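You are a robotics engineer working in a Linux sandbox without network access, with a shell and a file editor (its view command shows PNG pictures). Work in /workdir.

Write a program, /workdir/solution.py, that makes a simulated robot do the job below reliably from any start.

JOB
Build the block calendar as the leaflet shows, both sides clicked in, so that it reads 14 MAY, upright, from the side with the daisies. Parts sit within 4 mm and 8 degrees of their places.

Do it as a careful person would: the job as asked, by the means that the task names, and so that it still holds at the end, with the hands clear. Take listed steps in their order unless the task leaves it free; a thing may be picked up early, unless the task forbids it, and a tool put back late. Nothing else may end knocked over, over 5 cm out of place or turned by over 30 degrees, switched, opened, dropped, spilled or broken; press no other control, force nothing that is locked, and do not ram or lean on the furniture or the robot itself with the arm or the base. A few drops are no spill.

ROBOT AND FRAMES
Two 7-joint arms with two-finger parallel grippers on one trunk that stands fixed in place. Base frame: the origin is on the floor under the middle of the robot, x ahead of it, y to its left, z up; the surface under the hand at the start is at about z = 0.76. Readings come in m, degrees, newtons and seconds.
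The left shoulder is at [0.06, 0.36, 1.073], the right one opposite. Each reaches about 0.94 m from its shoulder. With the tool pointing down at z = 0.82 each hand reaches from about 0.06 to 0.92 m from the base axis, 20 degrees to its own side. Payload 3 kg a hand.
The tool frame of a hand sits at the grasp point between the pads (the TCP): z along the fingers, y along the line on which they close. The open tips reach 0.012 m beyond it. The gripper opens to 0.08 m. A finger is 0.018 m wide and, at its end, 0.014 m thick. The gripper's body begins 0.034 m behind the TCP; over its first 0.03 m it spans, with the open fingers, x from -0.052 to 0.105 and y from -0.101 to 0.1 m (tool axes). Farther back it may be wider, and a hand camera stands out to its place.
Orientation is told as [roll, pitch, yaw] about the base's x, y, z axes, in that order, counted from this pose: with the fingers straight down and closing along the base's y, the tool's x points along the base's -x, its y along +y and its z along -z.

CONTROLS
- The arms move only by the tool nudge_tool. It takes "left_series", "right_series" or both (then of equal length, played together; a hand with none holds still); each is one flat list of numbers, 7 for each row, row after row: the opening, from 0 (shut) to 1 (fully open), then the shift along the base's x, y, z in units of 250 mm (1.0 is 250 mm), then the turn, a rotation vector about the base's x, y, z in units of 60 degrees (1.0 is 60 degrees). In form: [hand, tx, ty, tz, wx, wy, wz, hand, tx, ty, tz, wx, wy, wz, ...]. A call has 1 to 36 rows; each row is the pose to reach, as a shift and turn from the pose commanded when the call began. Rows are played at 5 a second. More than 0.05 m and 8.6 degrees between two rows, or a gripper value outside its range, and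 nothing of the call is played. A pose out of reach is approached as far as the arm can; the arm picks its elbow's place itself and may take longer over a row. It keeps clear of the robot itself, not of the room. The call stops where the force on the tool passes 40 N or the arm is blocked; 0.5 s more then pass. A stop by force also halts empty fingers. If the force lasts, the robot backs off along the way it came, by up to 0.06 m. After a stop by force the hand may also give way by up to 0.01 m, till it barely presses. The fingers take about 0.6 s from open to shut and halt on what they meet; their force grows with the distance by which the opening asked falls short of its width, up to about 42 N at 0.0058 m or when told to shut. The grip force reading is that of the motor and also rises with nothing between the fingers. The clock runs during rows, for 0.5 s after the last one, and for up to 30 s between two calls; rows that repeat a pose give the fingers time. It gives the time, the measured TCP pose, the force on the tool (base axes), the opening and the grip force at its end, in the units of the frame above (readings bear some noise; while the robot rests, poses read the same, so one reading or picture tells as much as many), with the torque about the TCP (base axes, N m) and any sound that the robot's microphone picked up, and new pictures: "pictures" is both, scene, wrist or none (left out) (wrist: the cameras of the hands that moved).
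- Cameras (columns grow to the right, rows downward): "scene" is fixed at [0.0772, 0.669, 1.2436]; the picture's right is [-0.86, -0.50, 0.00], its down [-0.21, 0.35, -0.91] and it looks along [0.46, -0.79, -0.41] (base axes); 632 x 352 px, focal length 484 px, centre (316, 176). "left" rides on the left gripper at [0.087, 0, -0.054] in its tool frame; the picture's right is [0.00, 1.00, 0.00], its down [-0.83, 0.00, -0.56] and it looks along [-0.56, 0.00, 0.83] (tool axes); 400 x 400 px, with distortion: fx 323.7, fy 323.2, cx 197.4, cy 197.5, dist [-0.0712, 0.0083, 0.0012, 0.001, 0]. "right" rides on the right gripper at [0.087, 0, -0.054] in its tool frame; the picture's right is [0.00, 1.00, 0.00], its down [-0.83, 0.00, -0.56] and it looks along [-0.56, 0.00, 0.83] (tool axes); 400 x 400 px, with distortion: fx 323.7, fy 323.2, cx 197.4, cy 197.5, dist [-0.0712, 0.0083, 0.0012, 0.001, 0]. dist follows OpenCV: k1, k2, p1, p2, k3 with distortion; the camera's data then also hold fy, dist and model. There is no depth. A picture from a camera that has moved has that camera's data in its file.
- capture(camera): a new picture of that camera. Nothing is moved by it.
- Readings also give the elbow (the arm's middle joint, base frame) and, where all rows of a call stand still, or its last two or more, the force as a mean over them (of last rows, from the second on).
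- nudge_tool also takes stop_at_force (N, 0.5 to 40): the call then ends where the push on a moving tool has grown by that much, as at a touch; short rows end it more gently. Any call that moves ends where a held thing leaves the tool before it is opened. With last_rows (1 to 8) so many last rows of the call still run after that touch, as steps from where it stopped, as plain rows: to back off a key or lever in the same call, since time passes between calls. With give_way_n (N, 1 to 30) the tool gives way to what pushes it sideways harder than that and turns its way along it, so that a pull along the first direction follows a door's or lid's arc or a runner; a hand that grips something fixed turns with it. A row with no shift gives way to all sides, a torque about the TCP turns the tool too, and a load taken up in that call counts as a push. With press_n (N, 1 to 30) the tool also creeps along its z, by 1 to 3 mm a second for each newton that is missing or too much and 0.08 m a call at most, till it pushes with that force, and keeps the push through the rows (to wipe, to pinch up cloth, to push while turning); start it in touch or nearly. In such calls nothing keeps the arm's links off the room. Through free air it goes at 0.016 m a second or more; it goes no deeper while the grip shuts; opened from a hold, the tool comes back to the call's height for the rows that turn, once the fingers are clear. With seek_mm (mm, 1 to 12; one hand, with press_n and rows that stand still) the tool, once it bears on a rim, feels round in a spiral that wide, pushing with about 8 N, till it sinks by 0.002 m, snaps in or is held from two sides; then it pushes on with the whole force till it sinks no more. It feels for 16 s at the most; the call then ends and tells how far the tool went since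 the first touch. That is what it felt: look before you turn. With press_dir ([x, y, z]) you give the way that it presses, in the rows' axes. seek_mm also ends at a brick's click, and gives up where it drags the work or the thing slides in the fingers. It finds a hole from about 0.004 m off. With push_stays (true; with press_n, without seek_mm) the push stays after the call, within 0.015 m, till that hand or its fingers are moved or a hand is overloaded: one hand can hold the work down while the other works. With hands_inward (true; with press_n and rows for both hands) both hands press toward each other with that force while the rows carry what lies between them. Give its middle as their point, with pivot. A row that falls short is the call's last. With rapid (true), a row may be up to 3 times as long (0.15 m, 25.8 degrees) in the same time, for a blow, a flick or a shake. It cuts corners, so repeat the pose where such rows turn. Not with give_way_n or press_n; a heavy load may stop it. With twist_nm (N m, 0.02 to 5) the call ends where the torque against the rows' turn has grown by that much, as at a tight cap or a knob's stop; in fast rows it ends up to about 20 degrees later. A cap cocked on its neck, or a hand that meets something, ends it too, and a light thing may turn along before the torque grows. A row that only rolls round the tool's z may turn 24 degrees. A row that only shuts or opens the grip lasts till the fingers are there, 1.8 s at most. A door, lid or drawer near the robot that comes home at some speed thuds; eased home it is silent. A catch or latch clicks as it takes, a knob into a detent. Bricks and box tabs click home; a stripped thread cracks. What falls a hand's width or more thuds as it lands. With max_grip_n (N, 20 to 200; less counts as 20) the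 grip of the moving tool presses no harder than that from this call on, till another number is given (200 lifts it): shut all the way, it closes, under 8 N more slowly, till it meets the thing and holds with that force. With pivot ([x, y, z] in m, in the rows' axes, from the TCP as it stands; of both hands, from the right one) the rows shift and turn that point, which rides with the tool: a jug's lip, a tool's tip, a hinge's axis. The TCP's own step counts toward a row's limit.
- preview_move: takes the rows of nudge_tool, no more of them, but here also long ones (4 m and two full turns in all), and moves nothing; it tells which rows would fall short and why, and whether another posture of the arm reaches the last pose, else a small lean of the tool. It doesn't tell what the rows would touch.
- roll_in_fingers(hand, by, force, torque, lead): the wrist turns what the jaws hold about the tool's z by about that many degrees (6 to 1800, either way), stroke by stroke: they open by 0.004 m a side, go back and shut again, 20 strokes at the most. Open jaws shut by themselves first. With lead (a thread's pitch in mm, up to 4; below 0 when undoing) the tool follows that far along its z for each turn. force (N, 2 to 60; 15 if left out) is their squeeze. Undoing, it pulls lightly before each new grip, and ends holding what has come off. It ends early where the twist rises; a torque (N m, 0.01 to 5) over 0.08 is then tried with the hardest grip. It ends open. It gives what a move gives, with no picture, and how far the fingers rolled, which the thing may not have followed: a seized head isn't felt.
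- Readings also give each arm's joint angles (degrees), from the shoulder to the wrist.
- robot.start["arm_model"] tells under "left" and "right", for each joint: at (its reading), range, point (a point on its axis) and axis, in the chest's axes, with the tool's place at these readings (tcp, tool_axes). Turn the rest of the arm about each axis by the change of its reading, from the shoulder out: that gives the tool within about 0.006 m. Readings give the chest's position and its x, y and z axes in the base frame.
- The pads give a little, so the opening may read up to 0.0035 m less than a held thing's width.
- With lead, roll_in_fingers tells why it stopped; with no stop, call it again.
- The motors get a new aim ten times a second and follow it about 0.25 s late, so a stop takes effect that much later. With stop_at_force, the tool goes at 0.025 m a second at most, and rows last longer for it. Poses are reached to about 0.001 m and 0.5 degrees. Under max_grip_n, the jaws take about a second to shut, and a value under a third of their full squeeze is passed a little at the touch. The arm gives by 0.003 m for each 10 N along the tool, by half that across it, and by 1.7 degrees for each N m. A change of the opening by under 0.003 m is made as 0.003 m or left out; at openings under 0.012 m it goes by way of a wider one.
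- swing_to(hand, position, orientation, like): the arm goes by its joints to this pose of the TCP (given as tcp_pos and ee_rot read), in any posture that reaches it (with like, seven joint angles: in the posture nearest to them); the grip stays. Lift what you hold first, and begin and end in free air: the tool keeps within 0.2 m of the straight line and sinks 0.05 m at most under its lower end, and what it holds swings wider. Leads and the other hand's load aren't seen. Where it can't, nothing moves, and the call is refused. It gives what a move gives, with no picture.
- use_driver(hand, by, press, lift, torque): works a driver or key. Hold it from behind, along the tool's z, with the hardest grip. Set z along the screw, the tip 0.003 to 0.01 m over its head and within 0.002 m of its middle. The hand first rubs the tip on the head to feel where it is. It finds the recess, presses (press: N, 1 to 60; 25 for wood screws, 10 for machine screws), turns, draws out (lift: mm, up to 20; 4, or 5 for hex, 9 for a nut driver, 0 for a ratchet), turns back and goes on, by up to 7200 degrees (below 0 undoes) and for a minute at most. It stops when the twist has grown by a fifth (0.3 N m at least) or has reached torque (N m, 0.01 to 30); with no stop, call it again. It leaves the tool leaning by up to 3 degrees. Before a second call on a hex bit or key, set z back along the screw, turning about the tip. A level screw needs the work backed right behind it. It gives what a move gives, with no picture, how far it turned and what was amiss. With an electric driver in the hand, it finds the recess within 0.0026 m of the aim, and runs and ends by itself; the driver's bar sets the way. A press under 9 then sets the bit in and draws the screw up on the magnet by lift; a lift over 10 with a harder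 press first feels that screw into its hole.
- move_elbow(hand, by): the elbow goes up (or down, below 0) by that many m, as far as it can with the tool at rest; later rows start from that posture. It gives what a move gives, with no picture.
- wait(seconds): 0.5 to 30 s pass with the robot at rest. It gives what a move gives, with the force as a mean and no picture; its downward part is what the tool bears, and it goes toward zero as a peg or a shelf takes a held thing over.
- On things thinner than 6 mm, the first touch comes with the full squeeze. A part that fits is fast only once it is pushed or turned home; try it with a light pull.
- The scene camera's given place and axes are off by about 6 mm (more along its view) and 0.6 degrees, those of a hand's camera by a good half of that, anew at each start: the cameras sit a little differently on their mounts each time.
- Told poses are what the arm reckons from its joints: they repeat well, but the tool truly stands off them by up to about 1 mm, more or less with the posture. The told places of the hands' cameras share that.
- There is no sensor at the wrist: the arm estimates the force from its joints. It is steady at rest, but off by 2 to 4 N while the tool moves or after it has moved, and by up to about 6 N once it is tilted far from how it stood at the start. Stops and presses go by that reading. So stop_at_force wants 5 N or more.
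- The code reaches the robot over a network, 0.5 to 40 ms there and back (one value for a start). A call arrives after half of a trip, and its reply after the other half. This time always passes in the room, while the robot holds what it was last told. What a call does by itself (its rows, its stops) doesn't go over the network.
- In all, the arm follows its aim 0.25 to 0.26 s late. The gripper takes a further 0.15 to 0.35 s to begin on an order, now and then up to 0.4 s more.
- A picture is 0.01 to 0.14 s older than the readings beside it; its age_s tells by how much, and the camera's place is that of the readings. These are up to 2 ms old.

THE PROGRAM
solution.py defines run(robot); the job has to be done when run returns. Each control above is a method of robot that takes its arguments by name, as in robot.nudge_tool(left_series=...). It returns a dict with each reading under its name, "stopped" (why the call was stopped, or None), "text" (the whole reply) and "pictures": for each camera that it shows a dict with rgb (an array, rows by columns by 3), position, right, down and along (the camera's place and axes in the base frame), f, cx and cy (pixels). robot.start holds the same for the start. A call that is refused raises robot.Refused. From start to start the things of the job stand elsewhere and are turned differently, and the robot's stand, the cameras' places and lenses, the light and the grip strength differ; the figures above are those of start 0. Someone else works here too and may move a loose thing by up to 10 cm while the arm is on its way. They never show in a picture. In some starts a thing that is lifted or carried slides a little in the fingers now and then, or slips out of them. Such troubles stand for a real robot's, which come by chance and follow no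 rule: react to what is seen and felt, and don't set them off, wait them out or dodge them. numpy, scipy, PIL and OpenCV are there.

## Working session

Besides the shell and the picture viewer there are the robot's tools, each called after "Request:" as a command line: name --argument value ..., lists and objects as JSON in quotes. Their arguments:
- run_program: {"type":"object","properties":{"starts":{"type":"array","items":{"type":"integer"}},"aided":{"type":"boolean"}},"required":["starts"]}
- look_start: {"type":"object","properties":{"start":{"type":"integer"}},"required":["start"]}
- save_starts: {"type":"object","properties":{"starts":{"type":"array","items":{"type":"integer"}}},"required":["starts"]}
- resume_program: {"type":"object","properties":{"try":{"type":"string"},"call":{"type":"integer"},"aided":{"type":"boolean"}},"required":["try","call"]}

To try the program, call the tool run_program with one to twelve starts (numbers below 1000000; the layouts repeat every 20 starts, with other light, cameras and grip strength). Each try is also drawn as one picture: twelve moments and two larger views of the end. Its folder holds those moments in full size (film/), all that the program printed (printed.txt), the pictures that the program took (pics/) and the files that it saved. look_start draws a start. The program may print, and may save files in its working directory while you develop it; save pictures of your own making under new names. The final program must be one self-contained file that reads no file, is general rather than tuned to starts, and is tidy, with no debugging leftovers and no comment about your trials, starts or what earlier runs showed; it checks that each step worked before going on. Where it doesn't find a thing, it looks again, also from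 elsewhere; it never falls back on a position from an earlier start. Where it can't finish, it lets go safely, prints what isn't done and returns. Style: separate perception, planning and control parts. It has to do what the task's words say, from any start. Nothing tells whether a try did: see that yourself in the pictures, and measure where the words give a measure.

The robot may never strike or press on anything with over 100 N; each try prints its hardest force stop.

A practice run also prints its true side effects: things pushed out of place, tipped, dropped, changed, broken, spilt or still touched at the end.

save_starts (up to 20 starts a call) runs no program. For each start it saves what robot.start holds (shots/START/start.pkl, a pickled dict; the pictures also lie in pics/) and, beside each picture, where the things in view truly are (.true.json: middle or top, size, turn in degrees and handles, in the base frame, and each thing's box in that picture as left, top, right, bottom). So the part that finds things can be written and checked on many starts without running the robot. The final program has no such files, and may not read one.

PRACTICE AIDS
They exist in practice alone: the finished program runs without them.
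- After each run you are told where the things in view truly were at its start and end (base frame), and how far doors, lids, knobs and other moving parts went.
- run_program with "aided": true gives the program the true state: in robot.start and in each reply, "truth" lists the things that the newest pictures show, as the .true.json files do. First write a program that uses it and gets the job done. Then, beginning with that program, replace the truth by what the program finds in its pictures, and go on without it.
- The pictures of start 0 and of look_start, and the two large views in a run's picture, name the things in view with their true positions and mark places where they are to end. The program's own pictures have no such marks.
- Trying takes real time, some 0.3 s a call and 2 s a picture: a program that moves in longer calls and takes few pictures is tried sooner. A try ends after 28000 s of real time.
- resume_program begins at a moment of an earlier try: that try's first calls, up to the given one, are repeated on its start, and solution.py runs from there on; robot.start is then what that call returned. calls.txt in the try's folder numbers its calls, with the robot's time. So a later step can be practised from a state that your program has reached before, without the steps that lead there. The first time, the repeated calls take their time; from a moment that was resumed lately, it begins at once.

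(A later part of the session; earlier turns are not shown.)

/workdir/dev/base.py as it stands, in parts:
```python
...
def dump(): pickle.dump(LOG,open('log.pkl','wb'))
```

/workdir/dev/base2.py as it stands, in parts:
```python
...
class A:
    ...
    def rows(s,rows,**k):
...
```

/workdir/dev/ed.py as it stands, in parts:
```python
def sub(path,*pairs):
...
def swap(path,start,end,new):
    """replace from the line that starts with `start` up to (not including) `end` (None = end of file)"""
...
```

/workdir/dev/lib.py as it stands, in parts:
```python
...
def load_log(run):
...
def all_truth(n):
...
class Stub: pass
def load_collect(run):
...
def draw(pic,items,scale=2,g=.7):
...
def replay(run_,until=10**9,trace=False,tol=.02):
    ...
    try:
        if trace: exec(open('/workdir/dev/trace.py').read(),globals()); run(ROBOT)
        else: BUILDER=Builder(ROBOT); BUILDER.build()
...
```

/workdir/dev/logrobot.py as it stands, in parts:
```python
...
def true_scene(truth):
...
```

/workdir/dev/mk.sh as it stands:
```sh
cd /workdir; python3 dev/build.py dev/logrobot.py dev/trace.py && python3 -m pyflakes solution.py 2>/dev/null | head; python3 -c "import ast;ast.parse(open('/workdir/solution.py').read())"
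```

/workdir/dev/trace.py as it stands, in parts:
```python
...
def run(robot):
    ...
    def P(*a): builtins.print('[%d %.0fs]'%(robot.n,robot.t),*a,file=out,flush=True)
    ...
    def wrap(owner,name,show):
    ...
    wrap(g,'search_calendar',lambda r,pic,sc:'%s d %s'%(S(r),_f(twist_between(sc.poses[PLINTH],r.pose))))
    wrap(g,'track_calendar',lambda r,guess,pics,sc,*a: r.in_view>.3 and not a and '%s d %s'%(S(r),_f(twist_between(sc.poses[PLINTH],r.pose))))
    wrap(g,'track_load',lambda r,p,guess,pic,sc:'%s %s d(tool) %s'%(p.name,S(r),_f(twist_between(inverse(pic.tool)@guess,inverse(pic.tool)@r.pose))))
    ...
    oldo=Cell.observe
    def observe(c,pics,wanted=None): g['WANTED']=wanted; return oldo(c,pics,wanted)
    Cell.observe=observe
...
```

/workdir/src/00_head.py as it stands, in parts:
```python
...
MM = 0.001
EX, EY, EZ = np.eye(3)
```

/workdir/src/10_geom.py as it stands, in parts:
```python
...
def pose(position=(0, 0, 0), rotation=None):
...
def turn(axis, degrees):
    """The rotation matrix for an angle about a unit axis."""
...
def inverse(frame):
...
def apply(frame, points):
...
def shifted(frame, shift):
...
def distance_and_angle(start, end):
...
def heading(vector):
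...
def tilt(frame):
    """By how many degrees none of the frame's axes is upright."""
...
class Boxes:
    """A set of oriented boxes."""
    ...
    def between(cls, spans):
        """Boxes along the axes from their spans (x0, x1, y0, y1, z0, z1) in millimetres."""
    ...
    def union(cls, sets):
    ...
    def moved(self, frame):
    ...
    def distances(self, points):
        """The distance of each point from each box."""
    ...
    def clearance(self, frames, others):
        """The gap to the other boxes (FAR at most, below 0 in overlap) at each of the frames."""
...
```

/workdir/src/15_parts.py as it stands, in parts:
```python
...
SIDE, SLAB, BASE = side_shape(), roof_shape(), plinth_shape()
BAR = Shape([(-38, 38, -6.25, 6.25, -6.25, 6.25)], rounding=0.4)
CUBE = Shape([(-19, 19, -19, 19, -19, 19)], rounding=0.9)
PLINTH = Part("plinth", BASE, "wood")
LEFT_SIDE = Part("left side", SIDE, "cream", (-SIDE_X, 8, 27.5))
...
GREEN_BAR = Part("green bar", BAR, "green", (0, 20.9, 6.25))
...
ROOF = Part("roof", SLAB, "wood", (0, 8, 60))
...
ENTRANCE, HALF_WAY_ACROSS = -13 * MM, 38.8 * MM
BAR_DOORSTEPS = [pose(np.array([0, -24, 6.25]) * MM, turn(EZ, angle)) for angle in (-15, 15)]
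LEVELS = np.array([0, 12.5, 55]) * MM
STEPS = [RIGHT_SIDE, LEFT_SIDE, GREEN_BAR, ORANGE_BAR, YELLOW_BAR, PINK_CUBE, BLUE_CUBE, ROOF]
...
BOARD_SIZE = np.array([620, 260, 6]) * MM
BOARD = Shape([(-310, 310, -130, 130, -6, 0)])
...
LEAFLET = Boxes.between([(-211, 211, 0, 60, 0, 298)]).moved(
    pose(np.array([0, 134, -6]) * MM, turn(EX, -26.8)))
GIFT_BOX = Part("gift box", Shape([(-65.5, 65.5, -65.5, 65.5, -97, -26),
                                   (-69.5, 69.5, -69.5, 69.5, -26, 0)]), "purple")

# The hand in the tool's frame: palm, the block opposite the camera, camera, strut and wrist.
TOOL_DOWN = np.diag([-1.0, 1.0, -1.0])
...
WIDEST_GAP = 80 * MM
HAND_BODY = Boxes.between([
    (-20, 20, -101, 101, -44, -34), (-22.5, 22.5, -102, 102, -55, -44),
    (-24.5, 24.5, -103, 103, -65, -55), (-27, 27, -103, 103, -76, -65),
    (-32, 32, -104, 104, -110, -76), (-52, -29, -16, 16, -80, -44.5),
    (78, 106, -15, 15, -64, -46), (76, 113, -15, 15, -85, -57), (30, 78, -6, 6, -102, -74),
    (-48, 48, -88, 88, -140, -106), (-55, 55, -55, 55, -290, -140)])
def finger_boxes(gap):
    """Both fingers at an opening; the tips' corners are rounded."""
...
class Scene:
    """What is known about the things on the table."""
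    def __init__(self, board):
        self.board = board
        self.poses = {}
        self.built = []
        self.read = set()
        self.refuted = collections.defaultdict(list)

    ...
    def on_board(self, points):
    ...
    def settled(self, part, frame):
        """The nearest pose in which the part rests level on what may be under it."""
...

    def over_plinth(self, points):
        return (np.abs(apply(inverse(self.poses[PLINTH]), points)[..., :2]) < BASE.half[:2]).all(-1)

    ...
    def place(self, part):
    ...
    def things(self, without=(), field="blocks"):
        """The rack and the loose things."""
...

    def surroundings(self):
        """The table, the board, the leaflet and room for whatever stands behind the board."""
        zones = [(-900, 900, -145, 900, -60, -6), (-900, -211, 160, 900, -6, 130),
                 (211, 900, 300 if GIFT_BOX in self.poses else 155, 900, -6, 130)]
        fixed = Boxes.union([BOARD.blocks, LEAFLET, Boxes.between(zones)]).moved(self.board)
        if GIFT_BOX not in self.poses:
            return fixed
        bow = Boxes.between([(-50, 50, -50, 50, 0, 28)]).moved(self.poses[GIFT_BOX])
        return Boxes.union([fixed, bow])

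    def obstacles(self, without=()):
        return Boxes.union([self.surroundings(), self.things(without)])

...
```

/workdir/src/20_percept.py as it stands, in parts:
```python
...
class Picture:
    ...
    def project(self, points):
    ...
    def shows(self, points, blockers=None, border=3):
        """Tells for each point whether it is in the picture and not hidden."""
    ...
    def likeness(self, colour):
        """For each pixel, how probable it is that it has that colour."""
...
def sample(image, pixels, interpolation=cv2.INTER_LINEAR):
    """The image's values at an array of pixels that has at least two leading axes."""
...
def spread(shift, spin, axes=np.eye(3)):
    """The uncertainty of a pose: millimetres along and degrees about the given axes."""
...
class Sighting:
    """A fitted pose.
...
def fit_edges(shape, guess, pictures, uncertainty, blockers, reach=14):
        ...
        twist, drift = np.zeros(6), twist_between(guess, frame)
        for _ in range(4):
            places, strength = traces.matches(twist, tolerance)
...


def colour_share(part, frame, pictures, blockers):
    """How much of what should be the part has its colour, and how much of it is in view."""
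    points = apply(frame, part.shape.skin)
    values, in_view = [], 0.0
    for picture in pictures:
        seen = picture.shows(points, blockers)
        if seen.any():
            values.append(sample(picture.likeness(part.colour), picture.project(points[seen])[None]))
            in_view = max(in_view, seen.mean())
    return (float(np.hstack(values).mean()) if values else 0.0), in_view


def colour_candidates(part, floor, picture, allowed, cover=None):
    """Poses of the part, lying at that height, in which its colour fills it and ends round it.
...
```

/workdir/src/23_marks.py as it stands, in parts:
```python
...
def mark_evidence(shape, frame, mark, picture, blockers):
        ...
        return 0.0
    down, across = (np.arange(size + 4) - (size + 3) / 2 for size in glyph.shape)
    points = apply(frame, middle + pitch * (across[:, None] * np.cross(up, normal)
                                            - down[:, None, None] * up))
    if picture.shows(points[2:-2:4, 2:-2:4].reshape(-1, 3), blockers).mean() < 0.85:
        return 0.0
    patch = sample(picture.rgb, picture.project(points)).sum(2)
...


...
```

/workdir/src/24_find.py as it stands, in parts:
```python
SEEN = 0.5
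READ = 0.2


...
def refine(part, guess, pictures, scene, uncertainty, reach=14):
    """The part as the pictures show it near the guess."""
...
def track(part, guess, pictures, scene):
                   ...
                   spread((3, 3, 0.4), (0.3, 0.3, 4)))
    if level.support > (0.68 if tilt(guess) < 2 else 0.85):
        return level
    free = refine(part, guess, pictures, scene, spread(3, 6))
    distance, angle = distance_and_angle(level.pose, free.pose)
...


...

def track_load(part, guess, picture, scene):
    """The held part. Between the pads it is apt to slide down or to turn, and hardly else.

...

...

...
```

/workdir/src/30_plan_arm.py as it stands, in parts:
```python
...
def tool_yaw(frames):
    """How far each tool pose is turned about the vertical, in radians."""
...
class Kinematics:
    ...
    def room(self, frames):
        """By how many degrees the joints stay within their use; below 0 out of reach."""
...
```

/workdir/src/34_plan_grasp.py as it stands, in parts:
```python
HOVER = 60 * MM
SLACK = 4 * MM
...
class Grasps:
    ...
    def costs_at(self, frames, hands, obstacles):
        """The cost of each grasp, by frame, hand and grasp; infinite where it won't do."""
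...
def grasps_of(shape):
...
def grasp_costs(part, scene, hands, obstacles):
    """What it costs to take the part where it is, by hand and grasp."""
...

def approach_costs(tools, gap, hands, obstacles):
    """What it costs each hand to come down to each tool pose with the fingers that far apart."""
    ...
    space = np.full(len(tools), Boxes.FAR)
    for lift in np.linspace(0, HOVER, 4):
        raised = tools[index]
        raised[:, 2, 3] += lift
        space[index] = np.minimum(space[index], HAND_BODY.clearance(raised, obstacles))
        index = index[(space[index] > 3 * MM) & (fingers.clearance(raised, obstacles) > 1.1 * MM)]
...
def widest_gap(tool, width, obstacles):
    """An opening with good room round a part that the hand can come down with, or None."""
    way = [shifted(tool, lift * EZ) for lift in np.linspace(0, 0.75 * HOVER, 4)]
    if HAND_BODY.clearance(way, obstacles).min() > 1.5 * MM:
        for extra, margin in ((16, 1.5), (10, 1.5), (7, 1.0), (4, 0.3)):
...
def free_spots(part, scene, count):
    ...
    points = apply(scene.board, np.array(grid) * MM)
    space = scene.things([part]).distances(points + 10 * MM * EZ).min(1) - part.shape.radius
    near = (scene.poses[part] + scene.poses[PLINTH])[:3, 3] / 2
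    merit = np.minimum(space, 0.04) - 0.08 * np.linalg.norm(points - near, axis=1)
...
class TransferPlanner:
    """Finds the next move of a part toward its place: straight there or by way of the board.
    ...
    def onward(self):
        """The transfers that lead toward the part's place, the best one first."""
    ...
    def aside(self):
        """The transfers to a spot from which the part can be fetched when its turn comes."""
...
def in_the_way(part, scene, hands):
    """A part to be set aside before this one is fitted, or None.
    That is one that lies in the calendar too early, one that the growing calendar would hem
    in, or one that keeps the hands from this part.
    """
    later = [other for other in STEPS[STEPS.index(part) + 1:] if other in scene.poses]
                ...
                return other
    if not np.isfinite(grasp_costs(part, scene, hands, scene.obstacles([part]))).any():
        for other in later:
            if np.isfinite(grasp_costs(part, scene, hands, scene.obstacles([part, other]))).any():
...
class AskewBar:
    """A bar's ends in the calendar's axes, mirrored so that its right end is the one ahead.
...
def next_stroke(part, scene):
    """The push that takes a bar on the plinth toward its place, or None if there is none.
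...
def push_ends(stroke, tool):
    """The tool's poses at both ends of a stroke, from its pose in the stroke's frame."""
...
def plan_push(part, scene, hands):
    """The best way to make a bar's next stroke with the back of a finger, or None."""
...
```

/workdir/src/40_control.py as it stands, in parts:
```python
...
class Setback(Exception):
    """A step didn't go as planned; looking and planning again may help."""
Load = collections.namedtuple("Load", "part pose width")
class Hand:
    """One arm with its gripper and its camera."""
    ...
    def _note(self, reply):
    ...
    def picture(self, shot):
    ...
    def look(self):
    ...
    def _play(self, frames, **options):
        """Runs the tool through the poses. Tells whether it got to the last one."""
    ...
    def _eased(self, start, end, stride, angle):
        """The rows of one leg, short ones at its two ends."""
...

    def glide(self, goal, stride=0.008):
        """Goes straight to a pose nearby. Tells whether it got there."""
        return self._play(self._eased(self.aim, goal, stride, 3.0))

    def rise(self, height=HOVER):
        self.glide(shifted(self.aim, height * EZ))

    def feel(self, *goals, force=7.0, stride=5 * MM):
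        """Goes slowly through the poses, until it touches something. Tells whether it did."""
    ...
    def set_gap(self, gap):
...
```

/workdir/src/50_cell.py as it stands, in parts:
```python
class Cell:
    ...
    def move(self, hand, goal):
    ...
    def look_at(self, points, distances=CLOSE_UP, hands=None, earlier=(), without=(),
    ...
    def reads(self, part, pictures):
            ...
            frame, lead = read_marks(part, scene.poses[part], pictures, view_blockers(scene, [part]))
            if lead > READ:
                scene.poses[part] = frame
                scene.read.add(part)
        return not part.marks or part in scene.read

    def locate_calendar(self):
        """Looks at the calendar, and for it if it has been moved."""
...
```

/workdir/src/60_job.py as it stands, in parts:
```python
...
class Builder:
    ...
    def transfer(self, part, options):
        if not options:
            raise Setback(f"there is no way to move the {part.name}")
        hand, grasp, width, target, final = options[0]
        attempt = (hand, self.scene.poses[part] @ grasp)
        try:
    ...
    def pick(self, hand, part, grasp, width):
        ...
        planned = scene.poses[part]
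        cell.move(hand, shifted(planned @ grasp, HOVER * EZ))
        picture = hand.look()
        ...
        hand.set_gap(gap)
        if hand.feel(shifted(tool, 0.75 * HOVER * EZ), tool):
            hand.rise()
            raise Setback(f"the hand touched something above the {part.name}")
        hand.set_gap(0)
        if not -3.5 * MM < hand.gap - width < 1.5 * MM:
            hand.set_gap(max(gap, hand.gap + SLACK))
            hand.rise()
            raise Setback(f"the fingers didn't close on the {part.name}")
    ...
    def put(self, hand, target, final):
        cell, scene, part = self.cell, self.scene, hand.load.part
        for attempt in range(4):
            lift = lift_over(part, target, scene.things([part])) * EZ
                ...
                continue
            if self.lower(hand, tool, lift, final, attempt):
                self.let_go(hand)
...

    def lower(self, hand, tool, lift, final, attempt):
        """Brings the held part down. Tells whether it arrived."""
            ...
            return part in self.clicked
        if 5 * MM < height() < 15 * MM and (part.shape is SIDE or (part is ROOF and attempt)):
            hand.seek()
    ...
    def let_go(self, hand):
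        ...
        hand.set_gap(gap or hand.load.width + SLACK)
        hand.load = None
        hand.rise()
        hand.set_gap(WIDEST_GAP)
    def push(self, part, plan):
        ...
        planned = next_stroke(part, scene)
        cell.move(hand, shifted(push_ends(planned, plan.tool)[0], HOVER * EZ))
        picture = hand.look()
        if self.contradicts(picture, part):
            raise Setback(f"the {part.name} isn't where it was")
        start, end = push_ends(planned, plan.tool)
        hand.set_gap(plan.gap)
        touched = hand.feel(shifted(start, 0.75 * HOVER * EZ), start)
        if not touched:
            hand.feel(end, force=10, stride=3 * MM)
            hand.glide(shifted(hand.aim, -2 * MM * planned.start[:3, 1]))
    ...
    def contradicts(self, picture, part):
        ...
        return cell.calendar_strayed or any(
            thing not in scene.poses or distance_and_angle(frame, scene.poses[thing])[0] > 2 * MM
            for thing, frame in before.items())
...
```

```bash
cd /workdir; cat > /tmp/e.py <<'E'
exec(open('/workdir/dev/ed.py').read())
# A: between the sides
sub('15', '''    def over_plinth(self, points):''', '''    def between_sides(self, part, frame):
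        """The pose, moved across by the little that keeps the part out of the two sides."""
        if part.shape in (BAR, CUBE) and LEFT_SIDE in self.built:
            x, y, z = apply(inverse(self.poses[PLINTH]) @ frame, part.shape.corners).T
            excess = max(x.max() - HALF_WAY_ACROSS, 0) + min(x.min() + HALF_WAY_ACROSS, 0)
            if abs(excess) < 4 * MM and ENTRANCE < y.mean() < 30 * MM and z.max() < LEVELS[2]:
                return shifted(frame, -excess * self.poses[PLINTH][:3, 0])
        return frame

    def over_plinth(self, points):''')
sub('24', '''    if level.support > (0.68 if tilt(guess) < 2 else 0.85):
        return level
''', '''    level.pose = scene.between_sides(part, level.pose)
    if level.support > (0.68 if tilt(guess) < 2 else 0.85):
        return level
''')
sub('23', '''    down, across = (np.arange(size + 4) - (size + 3) / 2 for size in glyph.shape)
''', '''    sizes = np.add(glyph.shape, (4, round(4 * MM / pitch)))
    down, across = (np.arange(size) - (size - 1) / 2 for size in sizes)
''', '''    if picture.shows(points[2:-2:4, 2:-2:4].reshape(-1, 3), blockers).mean() < 0.85:
''', '''    rows, columns = (np.round(np.linspace(3, size - 4, 6)).astype(int) for size in sizes)
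    if picture.shows(points[np.ix_(rows, columns)].reshape(-1, 3), blockers).mean() < 0.85:
''')
# B
sub('24', '''READ = 0.2
''', '''READ = {BAR: 0.2, CUBE: 0.35}
''')
sub('50', '''            if lead > READ:
                scene.poses[part] = frame
                scene.read.add(part)
''', '''            surprise = part in scene.read and distance_and_angle(frame, scene.poses[part])[1] > 10
            if lead > READ[part.shape] * (2 if surprise else 1):
                scene.poses[part] = frame
                scene.read.add(part)
            elif lead > READ[part.shape]:
                scene.read.discard(part)
''')
# C
sub('60', "distance_and_angle(frame, scene.poses[thing])[0] > 2 * MM", "distance_and_angle(frame, scene.poses[thing])[0] > 3 * MM")
# D
sub('20', '''    """How much of what should be the part has its colour, and how much of it is in view."""
''', '''    """How much of what should be the part has its colour, and how much of it is in view.

    Glare may hide any colour.
    """
''', '''            values.append(sample(picture.likeness(part.colour), picture.project(points[seen])[None]))
''', '''            pixels = picture.project(points[seen])[None]
            values.append(np.maximum(sample(picture.likeness(part.colour), pixels),
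                                     0.55 * (sample(picture.rgb, pixels).max(2) > 245)))
''')
# E
sub('60', "(part.shape is SIDE or (part is ROOF and attempt))", "(part.shape is SIDE or (part is ROOF and final))",
 "self.lower(hand, tool, lift, final, attempt)", "self.lower(hand, tool, lift, final)",
 "def lower(self, hand, tool, lift, final, attempt)", "def lower(self, hand, tool, lift, final)",
 "for attempt in range(4):", "for _ in range(4):")
E
python3 /tmp/e.py; python3 /tmp/t1.py | sed -n 2,5p; python3 /tmp/t2.py; cat dev/plan_all.py; ls shots
```

```text
0.9586725034069983
0.8537536665338462
[0.0, 0.0, 0.0, 0.0, np.float32(0.45)]
[0.0, 0.0, 0.0, 0.0, np.float32(0.4)]
[0.696, -0.249, 0.772] -83.0
[[150.  85.  28.]
 [155.  90.  31.]
 [253. 225. 143.]
 [255. 228. 146.]
 [147. 111.  60.]] (0.6255495333854032, np.float64(1.0))
[0.774, -0.223, 0.772] 69.0
[[254. 239. 156.]
 [255. 239. 158.]
 [255. 217. 128.]
 [253. 209. 118.]
 [218. 221. 167.]] (0.4178541026477302, np.float64(1.0))
exec(open('/workdir/dev/lib.py').read())
def desc(tool):
    z=tool[:3,2]; return 'yaw%4.0f tilt%3.0f'%(np.degrees(tool_yaw(tool)),np.degrees(np.arccos(-z[2])))
def simulate(sc,H,parts,verbose=True):
    for part in parts:
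        line=[]
        for hop in range(6):
            t=time.time(); P=TransferPlanner(part,sc,H,[]); T=P.onward(); t=time.time()-t
            if not T: line.append('NO PLAN take %.1f put %.1f'%(P.take.min(),P.put.min())); break
            tr=T[0]; a,b=sc.poses[part]@tr.grasp,tr.target@tr.grasp
            gi=np.argmin(np.abs(P.grasps.tools-tr.grasp).sum((1,2))); hi=H.index(tr.hand)
            line.append('%s w%.0f %s->%s c%.1f+%.1f %.1fs'%(tr.hand.name[0],tr.width*1000,desc(a),desc(b),P.take[hi,gi],P._costs([tr.target])[0,hi,gi],t))
            if tr.final: break
            st=ways_to_lie(part,tr.target[:3,:3])[0]; R=tr.target[:3,:3]; up=R@st[2]
            ax=np.cross(up,EZ); R=(turn(unit(ax),np.degrees(np.arcsin(np.linalg.norm(ax)))) if np.linalg.norm(ax)>1e-6 else np.eye(3))@R
            sc.poses[part]=part.shape.resting(R,*tr.target[:2,3],sc.floor)
        if verbose or len(line)>1 or 'NO' in line[0] or P.take[hi,gi]>5 or P.put.min()>5: print('  ',part.name.ljust(10),' | '.join(line))
        sc.poses[part]=sc.place(part); sc.built.append(part)
if __name__=='__main__':
  for n in map(int,sys.argv[2:]):
    r=Stub(); r.start=pickle.load(open('shots/%d/start.pkl'%n,'rb')); H=[Hand(r,h) for h in('left','right')]
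    sc=true_scene(all_truth(n)+[t for t in all_truth(n+20) if 'side' not in t['name']]); print(n,len(sc.poses))
    sc.poses[GIFT_BOX]=pose(sc.board[:3,3]+[.225,-.37,.091],turn(EZ,0))
    simulate(sc,H,STEPS,sys.argv[1]=='v')
0
1
10
11
12
13
14
15
16
17
18
19
2
20
21
22
23
24
25
26
27
28
29
3
30
31
32
33
34
35
36
37
38
39
4
5
6
7
8
9
```

Request:
look_start --start 12

```text
t: 0.0
left_tcp_pos: [0.4861, 0.3217, 1.0909]
left_ee_rot: [0.1, 0.0, 0.0]
left_force: [0.0, 0.0, 0.0]
left_moment: [0.0, 0.0, 0.0]
left_finger_gap: 0.08
left_grasp_force: 0.0
left_joint angles: [2.3, -21.7, 2.6, 138.4, 1.0, 63.3, 4.3]
left_elbow: [0.0201, 0.358, 1.3969]
right_tcp_pos: [0.5323, -0.1044, 1.1053]
right_ee_rot: [0.0, 0.0, 0.0]
right_force: [0.0, 0.0, 0.0]
right_moment: [0.0, 0.0, 0.0]
right_finger_gap: 0.08
right_grasp_force: 0.0
right_joint angles: [21.5, -3.2, 6.8, 117.2, 0.4, 66.0, 28.1]
right_elbow: [0.1159, -0.327, 1.3929]
chest position: [-0.0001, -0.0001, 1.0729]
chest axes: [[1.0, 0.0, 0.0], [0.0, 1.0, 0.0], [0.0, 0.0, 1.0]]
pictures: runs/023_start12/pics/000_scene.png, runs/023_start12/pics/000_right.png, runs/023_start12/pics/000_left.png
```

View /workdir/runs/023_start12/pics/000_scene.png

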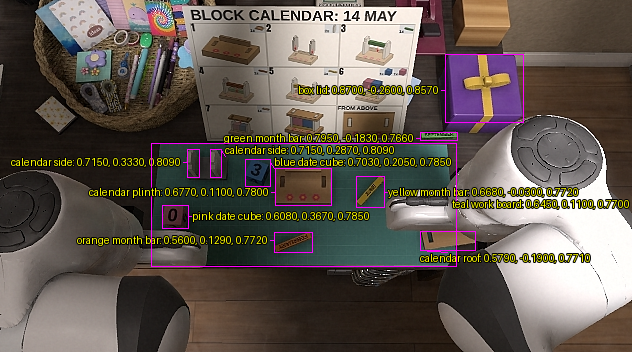

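```bash
cd /workdir; cat > /tmp/t3.py <<'E'
exec(open('/workdir/dev/lib.py').read())
for n in range(20):
    T=all_truth(n)+all_truth(n+20); sc=true_scene(all_truth(n)+[t for t in all_truth(n+20) if 'side' not in t['name']])
    B=inverse(sc.board); names=set(t['name'] for t in T)
    out=[]
    for t in T:
        if t['name'] in ('gift box','box lid'): out.append('%s %s'%(t['name'][:4],(apply(B,t['centre'])*1000).round(0)))
    print(n,sc.board[:2,3],sorted(set(out)),' '.join('%s(%.0f,%.0f,%.0f)'%(p.name[:2],*(apply(B,sc.poses[p][:3,3])*1000)[:2],heading((B@sc.poses[p])[:,0])) for p in STEPS[2:] if p in sc.poses))
    if n==0: print(names)
E
python3 /tmp/t3.py
```

```text
0 [ 0.545 -0.04 ] ['box  [370. 225.  91.]', 'gift [370. 225.  42.]'] gr(308,-74,71) or(144,102,5) ye(-47,94,6) pi(-62,-60,-107) bl(-323,44,140) ro(162,-83,-162)
{'calendar plinth', 'blue card offcut', 'lemon print bag clip lever', 'teal work board', 'gift box', 'orange month bar', 'white pencil', 'calendar roof', 'calendar leaflet', 'long marker cap', 'yellow month bar', 'pink date cube', 'calendar side', 'lemon print bag clip', 'box lid', 'green month bar', 'lilac crystal pen', 'blue date cube'}
1 [0.695 0.01 ] ['box  [370. 225.  91.]'] gr(279,-51,-164) or(233,79,159) ye(126,26,-50) pi(-277,5,56) bl(-108,33,139) ro(-4,-70,15)
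2 [ 0.645 -0.04 ] [] gr(244,104,173) or(1,-72,61) ye(156,-73,-155) pi(109,-13,-175) bl(-267,-49,-15) ro(296,-64,88)
3 [0.645 0.11 ] ['box  [370. 225.  91.]', 'gift [370. 225.  42.]'] gr(212,85,150) or(115,45,37) ye(193,-100,34) pi(-98,12,131) bl(-282,10,-103) ro(50,-75,0)
4 [ 0.695 -0.04 ] ['box  [370. 225.  91.]', 'gift [370. 225.  42.]'] gr(285,-111,6) or(167,-108,5) ye(236,33,140) pi(-180,2,-121) bl(-292,-91,48) ro(50,-75,0)
5 [0.695 0.11 ] ['box  [370. 225.  91.]', 'gift [370. 225.  42.]'] gr(251,-12,128) or(162,-80,58) ye(165,0,150) pi(-307,-48,78) bl(-174,-36,75) ro(35,-105,2)
6 [ 0.595 -0.04 ] ['box  [370. 225.  91.]'] gr(232,-49,161) or(242,21,50) ye(140,25,50) pi(177,-115,-179) bl(-271,-114,90) ro(-34,-76,-24)
7 [ 0.695 -0.04 ] ['box  [370. 225.  91.]', 'gift [370. 225.  42.]'] gr(-82,-61,43) or(160,71,-87) ye(263,-34,165) pi(-160,-58,-134) bl(-283,-14,-87) ro(140,-54,149)
8 [ 0.745 -0.09 ] [] gr(269,-93,-159) or(242,43,-160) ye(243,-21,34) pi(131,56,-131) bl(-302,-3,180) ro(15,-73,-173)
9 [ 0.645 -0.04 ] ['box  [370. 225.  91.]', 'gift [370. 225.  42.]'] gr(233,57,-60) or(89,99,170) ye(171,-32,18) pi(58,-56,87) bl(-299,55,-174) ro(134,29,179)
10 [ 0.695 -0.09 ] [] gr(269,0,34) or(25,-105,-3) ye(159,22,-63) pi(-139,-105,17) bl(-21,-49,-119) ro(187,-86,-165)
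11 [ 0.545 -0.04 ] [] gr(249,-56,128) or(206,50,-15) ye(138,10,-78) pi(-277,-1,150) bl(-110,-79,-144) ro(50,-75,0)
12 [0.645 0.11 ] ['box  [370. 225.  91.]', 'gift [370. 225.  42.]'] gr(293,150,2) or(-19,-85,-157) ye(140,23,48) pi(-257,-37,-2) bl(-95,58,-21) ro(300,-66,-172)
13 [ 0.745 -0.04 ] ['box  [370. 225.  91.]', 'gift [370. 225.  42.]'] gr(220,-115,-15) or(-36,-77,77) ye(188,34,111) pi(-108,-112,1) bl(-189,-12,1) ro(50,-75,0)
14 [0.545 0.01 ] ['box  [370. 225.  91.]', 'gift [370. 225.  42.]'] gr(274,70,-95) or(155,63,122) ye(287,-40,-50) pi(-269,-84,-109) bl(-110,37,171) ro(89,-67,158)
15 [0.545 0.11 ] ['box  [370. 225.  91.]'] gr(271,-12,151) or(140,0,108) ye(85,-127,-3) pi(-156,17,180) bl(-142,-70,-148) ro(50,-75,0)
16 [0.545 0.11 ] ['box  [370. 225.  91.]', 'gift [370. 225.  42.]'] gr(289,-98,9) or(93,-33,-170) ye(305,34,-135) pi(-282,12,47) bl(120,40,-140) ro(-24,-75,-37)
17 [0.545 0.11 ] ['box  [370. 225.  91.]', 'gift [370. 225.  42.]'] gr(261,-82,-26) or(140,69,136) ye(306,67,-72) pi(-144,-103,78) bl(-256,-83,130) ro(50,-75,0)
18 [0.645 0.06 ] ['box  [370. 225.  91.]', 'gift [370. 225.  42.]'] gr(97,-43,121) or(128,114,-176) ye(229,46,105) pi(-269,-76,-109) bl(94,69,-75) ro(-136,-45,62)
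19 [0.645 0.06 ] [] gr(137,-7,-23) or(309,51,7) ye(-50,-77,100) pi(-132,-102,7) bl(-275,52,35) ro(50,-75,0)
```

```bash
cd /workdir; cat > /tmp/t4.py <<'E'
exec(open('/workdir/dev/lib.py').read())
H,pics,sc,truth=load_collect('runs/011_start12')
box=pose(apply(sc.board,np.array([370,225,91])*MM),sc.board[:3,:3])
ims=[]
for tag,h,p in pics:
    v=p.shows(apply(box,GIFT_BOX.shape.corners)).mean()
    if v>.3: print(tag,h,v); ims.append(draw(p,[(GIFT_BOX.shape,box)],1.5))
print(truth.keys())
cv2.imwrite('dev/m.png',np.hstack(ims[:2])[:,:,::-1])
E
python3 /tmp/t4.py
```

```text
start right 0.5625
survey right 0.5
calib right 0.3125
dict_keys([('green month bar', 0), ('orange month bar', 0), ('yellow month bar', 0), ('pink date cube', 0), ('blue date cube', 0), ('calendar roof', 0), ('calendar side', 0.33), ('calendar side', 0.29), ('teal work board', 0), ('calendar plinth', 0), ('box lid', 0), ('calendar leaflet', 0), ('long marker cap', 0), ('blue card offcut', 0), ('flower sticky note pad', 0), ('white pencil', 0), ('lilac crystal pen', 0), ('top right drawer cabinet drawer', 0), ('gift box', 0), ('embosser lever', 0), ('black twin marker', 0), ('beaded pen', 0), ('lemon print bag clip lever', 0), ('lemon print bag clip', 0), ('teal highlighter', 0), ('second right drawer cabinet drawer', 0)])
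```

View /workdir/dev/m.png

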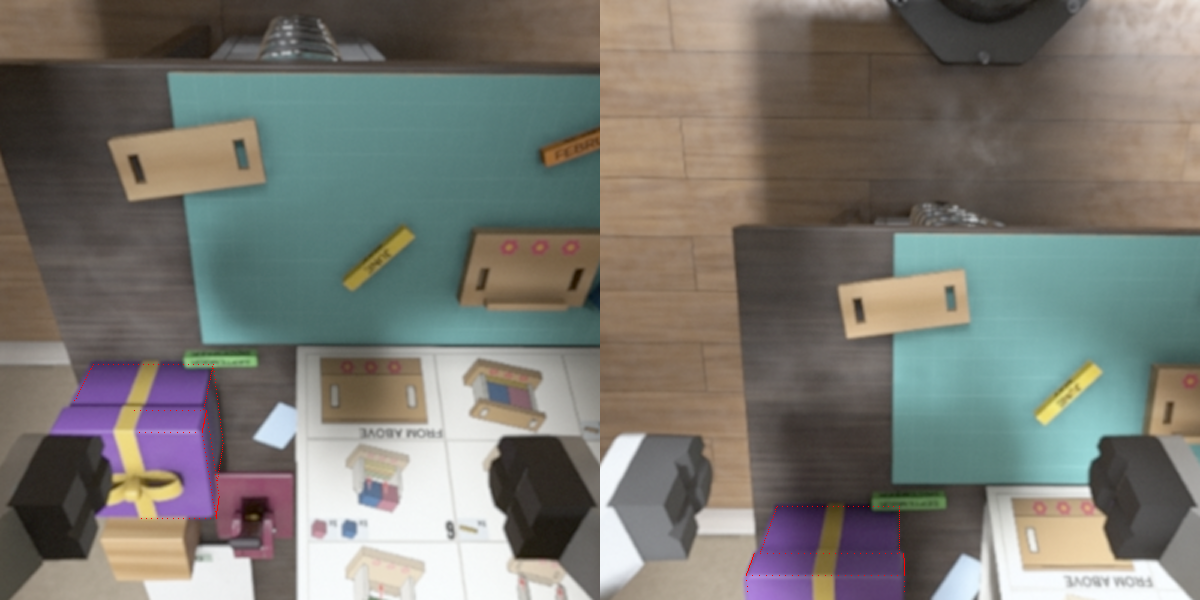

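```bash
cd /workdir; cat > dev/plan_all.py <<'E'
exec(open('/workdir/dev/lib.py').read())
def desc(tool):
    z=tool[:3,2]; return 'y%4.0f t%2.0f'%(np.degrees(tool_yaw(tool)),np.degrees(np.arccos(-z[2])))
def simulate(sc,H,verbose):
    for part in STEPS:
        if part not in sc.poses: print('  missing',part.name); continue
        line=[]; bad=False
        for hop in range(8):
            t=time.time(); other=in_the_way(part,sc,H); p=other or part; P=TransferPlanner(p,sc,H,[]); T=P.aside() if other else P.onward(); t=time.time()-t
            if not T: line.append('NO PLAN %s take %.1f put %.1f'%(p.name,P.take.min(),P.put.min())); bad=True; break
            tr=T[0]; a,b=sc.poses[p]@tr.grasp,tr.target@tr.grasp
            gi=np.argmin(np.abs(P.grasps.tools-tr.grasp).sum((1,2))); hi=H.index(tr.hand); c=P.grasps.costs_at([tr.target],H,sc.obstacles([p]))[0,hi,gi]
            bad|=bool(other) or P.take[hi,gi]>7 or c>7 or hop>1
            line.append('%s%s w%.0f %s->%s c%.1f+%.1f %.0fs'%('ASIDE '+p.name+' ' if other else '',tr.hand.name[0],tr.width*1000,desc(a),desc(b),P.take[hi,gi],c,t))
            sc.poses[p]=sc.settled(p,tr.target)
            if tr.final: break
        if part.shape is BAR and not 'NO' in line[-1]:
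            sc.poses[part]=shifted(sc.poses[part],AskewBar(part,sc.poses[part],sc).play*AskewBar(part,sc.poses[part],sc).lead*sc.poses[PLINTH][:3,0])
            if plan_push(part,sc,H) is None: line.append('NO PUSH'); bad=True
        if verbose or bad: print('  ',part.name.ljust(10),' | '.join(line))
        sc.poses[part]=sc.place(part); sc.built.append(part)
if __name__=='__main__':
  for n in map(int,sys.argv[2:]):
    r=Stub(); r.start=pickle.load(open('shots/%d/start.pkl'%n,'rb')); H=[Hand(r,h) for h in('left','right')]
    sc=true_scene(all_truth(n)+[t for t in all_truth(n+20) if 'side' not in t['name']]); print(n)
    if 'g' in sys.argv[1]: sc.poses[GIFT_BOX]=pose(sc.board[:3,3]+[.225,-.37,.091],turn(EZ,0))
    simulate(sc,H,'v' in sys.argv[1])
E
python3 dev/plan_all.py gv 12; time python3 dev/plan_all.py - $(seq 0 19)
```

```text
12
   right side l w8 y   0 t 0->y   0 t 0 c0.7+0.0 2s
   left side  l w8 y   0 t 0->y   0 t 0 c0.7+0.0 1s
   green bar  NO PLAN green bar take inf put 0.7
   orange bar l w12 y -67 t 8->y-105 t 8 c4.2+0.7 2s
   yellow bar r w12 y 138 t 8->y 105 t 8 c1.0+1.7 1s
   pink cube  l w38 y -92 t 8->y -90 t 8 c0.6+0.1 1s
   blue cube  l w38 y-111 t15->y -90 t15 c2.3+0.2 1s
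   roof       l w50 y -82 t 0->y -90 t 0 c1.1+0.0 1s
0
   right side ASIDE orange bar r w76 y   5 t 8->y  30 t 8 c2.9+0.1 4s | ASIDE yellow bar l w76 y   6 t 0->y  30 t 0 c2.8+0.0 2s | r w8 y   0 t 0->y   0 t 0 c0.7+0.0 1s
1
2
3
4
5
6
7
8
   right side ASIDE roof l w50 y -83 t 0->y -90 t 0 c1.1+0.0 3s | r w8 y   0 t30->y   0 t30 c2.8+1.0 1s
9
10
   green bar  r w12 y 124 t 8->y 105 t 8 c1.0+0.7 3s | NO PUSH
   orange bar r w12 y  87 t 8->y 105 t 8 c1.0+0.7 2s | NO PUSH
11
12
   green bar  NO PLAN green bar take inf put 0.7
13
14
15
16
17
18
   right side ASIDE blue cube l w38 y  15 t 0->y  30 t 0 c0.4+0.0 2s | l w8 y   0 t 0->y   0 t 0 c0.7+0.0 1s
19
real	4m34.010s
user	5m42.406s
sys	0m40.707s
```

```bash
cd /workdir; cat > /tmp/t5.py <<'E'
exec(open('/workdir/dev/lib.py').read())
n=12
r=Stub(); r.start=pickle.load(open('shots/%d/start.pkl'%n,'rb')); H=[Hand(r,h) for h in('left','right')]
sc=true_scene(all_truth(n)+[t for t in all_truth(n+20) if 'side' not in t['name']])
sc.poses[GIFT_BOX]=pose(sc.board[:3,3]+[.225,-.37,.091],turn(EZ,0))
G=grasps_of(BAR); tools=sc.poses[GREEN_BAR]@G.tools; O=sc.obstacles([GREEN_BAR])
up=(tools[:,2,2]<-.4)&(abs(tools[:,2,1])<.4); rows=[]
for i in np.nonzero(up)[0]:
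    way=[shifted(tools[i],l*EZ) for l in np.linspace(0,HOVER,4)]
    b=HAND_BODY.clearance(way,O)*1000; f=finger_boxes(G.widths[i]+SLACK).clearance(way,O)*1000
    rows.append((min(b.min()-3,f.min()-1.1),i,b,f))
for m,i,b,f in sorted(rows,key=lambda r:-r[0])[:8]:
    print('%.1f w%.0f'%(m,G.widths[i]*1000),(G.tools[i][:3,3]*1000).round(1),'yaw %.0f'%np.degrees(tool_yaw(tools[i])),tools[i][:3,2].round(2),b.round(1),f.round(1),H[1].kinematics.room(tools[i]))
E
python3 /tmp/t5.py
```

```text
-1.0 w76 [ 0.  -9.9  8.9] yaw -178 [ 0.72  0.03 -0.69] [ 2.5 12.9 22.5 27.2] [1.5 4.1 4.1 0.1] [3.9]
-1.0 w76 [ 0.  -9.8  9.5] yaw -178 [ 0.63  0.02 -0.78] [ 3.4 12.9 17.6 24.7] [2.1 4.1 4.1 0.1] [13.144]
-2.0 w76 [ 0.  -8.9  9.9] yaw -178 [ 0.69  0.02 -0.72] [ 5.8 12.9 20.1 26.4] [ 2.5  3.1  3.1 -0.9] [6.614]
-2.4 w76 [ 0.  -8.3  9.9] yaw -178 [ 0.6   0.02 -0.8 ] [ 2.6 12.9 14.7 23.3] [ 2.5  2.7  2.7 -1.3] [16.131]
-3.6 w76 [ 0.  -9.8  5.5] yaw -178 [ 0.63  0.02 -0.78] [-0.6 12.9 17.6 21.6] [-1.9  4.1  4.1  1.1] [12.934]
-4.5 w76 [ 0.  -9.9  4.9] yaw -178 [ 0.72  0.03 -0.69] [-1.5 12.9 22.5 24.5] [-2.5  4.1  4.1  0.5] [3.728]
-5.3 w76 [ 0.  -7.6  9.9] yaw -178 [ 0.5   0.02 -0.87] [-2.3  9.2  9.2 20.5] [ 2.4  2.4  2.4 -1.6] [26.264]
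-5.6 w76 [ 0.  -9.5  9.8] yaw -178 [ 0.78  0.03 -0.63] [-2.6 17.4 25.3 29.6] [ 2.5  3.7  3.7 -0.3] [-1.943]
```

```bash
cd /workdir; cat > /tmp/e.py <<'E'
exec(open('/workdir/dev/ed.py').read())
swap('15','    def surroundings(self):','    def obstacles(','''    def surroundings(self):
        """The table, the board, the leaflet and room for whatever stands behind the board."""
        zones = [(-900, 900, -145, 900, -60, -6), (-900, -211, 160, 900, -6, 130),
                 (211, 900, 155 if self.gift_box is None else 280, 900, -6, 130)]
        fixed = Boxes.union([BOARD.blocks, LEAFLET, Boxes.between(zones)]).moved(self.board)
        if self.gift_box is None:
            return fixed
        return Boxes.union([fixed, Boxes.union([GIFT_BOX.shape.blocks, BOW]).moved(self.gift_box)])

''')
sub('15','''                                   (-69.5, 69.5, -69.5, 69.5, -26, 0)]), "purple")
''','''                                   (-69.5, 69.5, -69.5, 69.5, -26, 0)]), "purple")
BOW = Boxes.between([(-50, 50, -50, 50, 0, 28)])
''','''        self.board = board
        self.poses = {}
''','''        self.board = board
        self.gift_box = None
        self.poses = {}
''')
sub('24','''def track_load(''','''def search_gift_box(pictures, scene):
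    """The best sighting of the gift box on the table behind the board."""
    guesses = colour_candidates(GIFT_BOX, scene.floor - BOARD_SIZE[2], pictures[0],
                                lambda points: ~scene.on_board(points))
    sightings = [refine(GIFT_BOX, guess, pictures, scene, spread((8, 8, 1), (0.2, 0.2, 4)), 24)
                 for guess in guesses]
    return max(sightings, key=lambda sighting: sighting.merit, default=Sighting(None))


def track_load(''')
sub('50','''    def locate_calendar(self):''','''    def locate_gift_box(self):
        """Looks behind the board's right corner, so that the hands may come closer there."""
        scene, pictures = self.scene, []
        corner = apply(scene.board, [(BOARD_SIZE[0] / 2 + 0.04, BOARD_SIZE[1] / 2 + 0.06, 0.04)])
        for _ in range(2):
            pictures.append(self.look_at(corner, (0.26, 0.32), earlier=pictures))
        sighting = search_gift_box(pictures, scene)
        if sighting.merit > SEEN:
            scene.gift_box = sighting.pose

    def locate_calendar(self):''')
sub('60','''        if not options:
            raise Setback''','''        if not options:
            if self.scene.gift_box is None:
                self.cell.locate_gift_box()
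            raise Setback''',
'''        cell.move(hand, shifted(planned @ grasp, HOVER * EZ))''','''        cell.move(hand, way_in(planned @ grasp)[0])''',
'''        if hand.feel(shifted(tool, 0.75 * HOVER * EZ), tool):
            hand.rise()''','''        if hand.feel(*way_in(tool)[1:]):
            hand.back_off()''',
'''hand.gap + SLACK))
            hand.rise()''','''hand.gap + SLACK))
            hand.back_off()''',
'''        hand.load = None
        hand.rise()''','''        hand.load = None
        hand.back_off()''',
'''        cell.move(hand, shifted(push_ends(planned, plan.tool)[0], HOVER * EZ))
        picture = hand.look()
        if self.contradicts(picture, part):
            raise Setback(f"the {part.name} isn't where it was")
        start, end = push_ends(planned, plan.tool)
''','''        start, end = push_ends(planned, plan.tool)
        cell.move(hand, way_in(start)[0])
        if self.contradicts(hand.look(), part):
            raise Setback(f"the {part.name} isn't where it was")
''','hand.feel(shifted(start, 0.75 * HOVER * EZ), start)','hand.feel(*way_in(start)[1:])',
'''        hand.rise()
        hand.set_gap(WIDEST_GAP)
        if touched''','''        hand.back_off()
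        hand.set_gap(WIDEST_GAP)
        if touched''')
sub('40','''    def rise(self, height=HOVER):
        self.glide(shifted(self.aim, height * EZ))
''','''    def rise(self, height):
        self.glide(shifted(self.aim, height * EZ))

    def back_off(self):
        """Leaves the way it came in."""
        hover, above = way_in(self.aim)[:2]
        self._play([*self._eased(self.aim, above, 0.008, 3.0)[:-2], above, hover])
''', '''    def glide(self, goal, stride=0.008):
        """Goes straight to a pose nearby. Tells whether it got there."""
        return self._play(self._eased(self.aim, goal, stride, 3.0))
''','''    def glide(self, *goals):
        """Goes straight from pose to pose nearby."""
        self._play(frame for start, end in zip([self.aim, *goals], goals)
                   for frame in self._eased(start, end, 0.008, 3.0))
''', '''        hover, above = way_in(self.aim)[:2]
        self._play([*self._eased(self.aim, above, 0.008, 3.0)[:-2], above, hover])
''','''        self.glide(*way_in(self.aim)[1::-1])
''')
sub('34','''def approach_costs(''','''def way_in(tools):
    """The poses by which a tool comes to its place: first along the fingers, then straight down."""
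    poses = np.repeat(np.asarray(tools)[None], 5, axis=0)
    for frames, share in zip(poses, (0.75, 0.75, 0.5, 0.25, 0)):
        frames[..., 2, 3] += share * HOVER
    poses[0, ..., :3, 3] -= 0.25 * HOVER * poses[0, ..., :3, 2]
    return poses


def approach_costs(''',
'''    for lift in np.linspace(0, HOVER, 4):
        raised = tools[index]
        raised[:, 2, 3] += lift
''','''    for stage in way_in(tools)[::-1]:
        raised = stage[index]
''','''    way = [shifted(tool, lift * EZ) for lift in np.linspace(0, 0.75 * HOVER, 4)]
''','''    way = way_in(tool)[1:]
''',
'''    in, or one that keeps the hands from this part.
''','''    in, or one that keeps the hands from taking this part or from pushing it.
''','''    if not np.isfinite(grasp_costs(part, scene, hands, scene.obstacles([part]))).any():
''','''    if next_stroke(part, scene) is not None:
        in_lane = [other for other in later if scene.in_push_lane(other, scene.poses[other])]
        if in_lane:
            return min(in_lane, key=lambda other: distance_and_angle(scene.poses[other],
                                                                     scene.poses[part])[0])
    if not np.isfinite(grasp_costs(part, scene, hands, scene.obstacles([part]))).any():
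''')
sub('34','''        in_lane = [other for other in later if scene.in_push_lane(other, scene.poses[other])]
        if in_lane:
            return min(in_lane, key=lambda other: distance_and_angle(scene.poses[other],
                                                                     scene.poses[part])[0])
''','''        lane = PUSH_LANE.moved(scene.poses[PLINTH])
        for other in reversed(later):
            if other.shape.blocks.clearance(scene.poses[other], lane)[0] < 0:
                return other
''',
'''    space = scene.things([part]).distances(points + 10 * MM * EZ).min(1) - part.shape.radius
''','''    taken = Boxes.union([scene.things([part]), PUSH_LANE.moved(scene.poses[PLINTH])])
    space = taken.distances(points + 10 * MM * EZ).min(1) - part.shape.radius
''')
sub('15','''LEVELS = ''','''PUSH_LANE = Boxes.between([(-18, 18, -110, -38, -2, 60)])
LEVELS = ''')
sub('dev/plan_all.py','sc.poses[GIFT_BOX]=','sc.gift_box=',
"if plan_push(part,sc,H) is None: line.append('NO PUSH'); bad=True",
"""if plan_push(part,sc,H) is None:
                other=in_the_way(part,sc,H); bad=True; line.append('NO PUSH %s'%(other and other.name))
                if other: T=TransferPlanner(other,sc,H,[]).aside(); sc.poses[other]=sc.settled(other,T[0].target); line.append(str(plan_push(part,sc,H) is not None))""")
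sub('dev/trace.py',"    wrap(g,'track_calendar'","    wrap(g,'search_gift_box',lambda r,pics,sc:'%s at %s'%(S(r),r.pose is not None and (r.pose[:3,3].round(4),heading(r.pose[:,0]))))\n    wrap(g,'track_calendar'",
"    def observe(c,pics,wanted=None): g['WANTED']=wanted; return oldo(c,pics,wanted)",
"""    snaps=open('scenes.pkl' if not replay else '/tmp/scenes.pkl','wb')
    def observe(c,pics,wanted=None):
        sc=c.scene; _pickle.dump((robot.n,sc.board,{p.name:f for p,f in sc.poses.items()},[p.name for p in sc.built],[p.name for p in sc.read],[h.mount.correction for h in c.hands],sc.gift_box,[h.load and (h.load.part.name,h.load.pose,h.load.width) for h in c.hands]),snaps); snaps.flush()
        g['WANTED']=wanted; return oldo(c,pics,wanted)""")
open('/workdir/dev/lib.py','a').write('''
BYNAME={p.name:p for p in STEPS+[PLINTH]}
def moment(run,n):
    """scene before the observation at call n, hands, and a function that gives the picture of any call"""
    run=glob.glob('/workdir/runs/'+run)[0]; st,calls=load_log(run); f=open(run+'/scenes.pkl','rb'); best=None
    try:
        while True:
            s=pickle.load(f)
            if s[0]>n: break
            if best is None or s[0]>best[0]: best=s
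    except EOFError: pass
    r=Stub(); r.start=st; H=[Hand(r,h) for h in('left','right')]
    sc=Scene(best[1]); sc.poses={BYNAME[k]:v for k,v in best[2].items()}; sc.built=[BYNAME[k] for k in best[3]]; sc.read={BYNAME[k] for k in best[4]}; sc.gift_box=best[6]
    def note(upto):
        for name,k,kw,rep in calls:
            if k<=upto and isinstance(rep,dict) and 'left_tcp_pos' in rep:
                for h in H: h._note(rep); h.aim=h.tool
    for h,c,l in zip(H,best[5],best[7]): h.mount.correction=c; h.mount.slack=1.5*MM; h.load=l and Load(BYNAME[l[0]],l[1],l[2])
    def pic(k):
        note(k); rep=[c for c in calls if c[1]==k and c[0]=='capture'][0][3]; name=list(rep['pictures'])[0]
        p=H[name=='right'].picture(rep['pictures'][name]); p.truth={t['name']:t for t in rep.get('truth',[])}; note(n); return p
    note(n); return sc,H,pic
''')
E
python3 /tmp/e.py; python3 dev/plan_all.py gv 12; python3 dev/plan_all.py - 10; sh dev/mk.sh
```

```text
12
   right side l w8 y   0 t 0->y   0 t 0 c0.7+0.0 2s
   left side  l w8 y   0 t 0->y   0 t 0 c0.7+0.0 1s
   green bar  r w76 y-178 t39->y 180 t19 c9.1+0.4 8s | r w12 y  90 t 8->y 105 t 8 c1.0+0.7 2s
   orange bar l w12 y -67 t 8->y-105 t 8 c4.2+0.7 3s
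   yellow bar r w12 y 138 t 8->y 105 t 8 c1.0+1.7 1s
   pink cube  l w38 y -92 t 8->y -90 t 8 c0.6+0.1 1s
   blue cube  l w38 y-111 t15->y -90 t15 c2.3+0.2 1s
   roof       l w50 y -82 t 0->y -90 t 0 c1.1+0.0 1s
10
   green bar  r w12 y 124 t 8->y 105 t 8 c1.0+0.7 3s | NO PUSH blue cube | True
```

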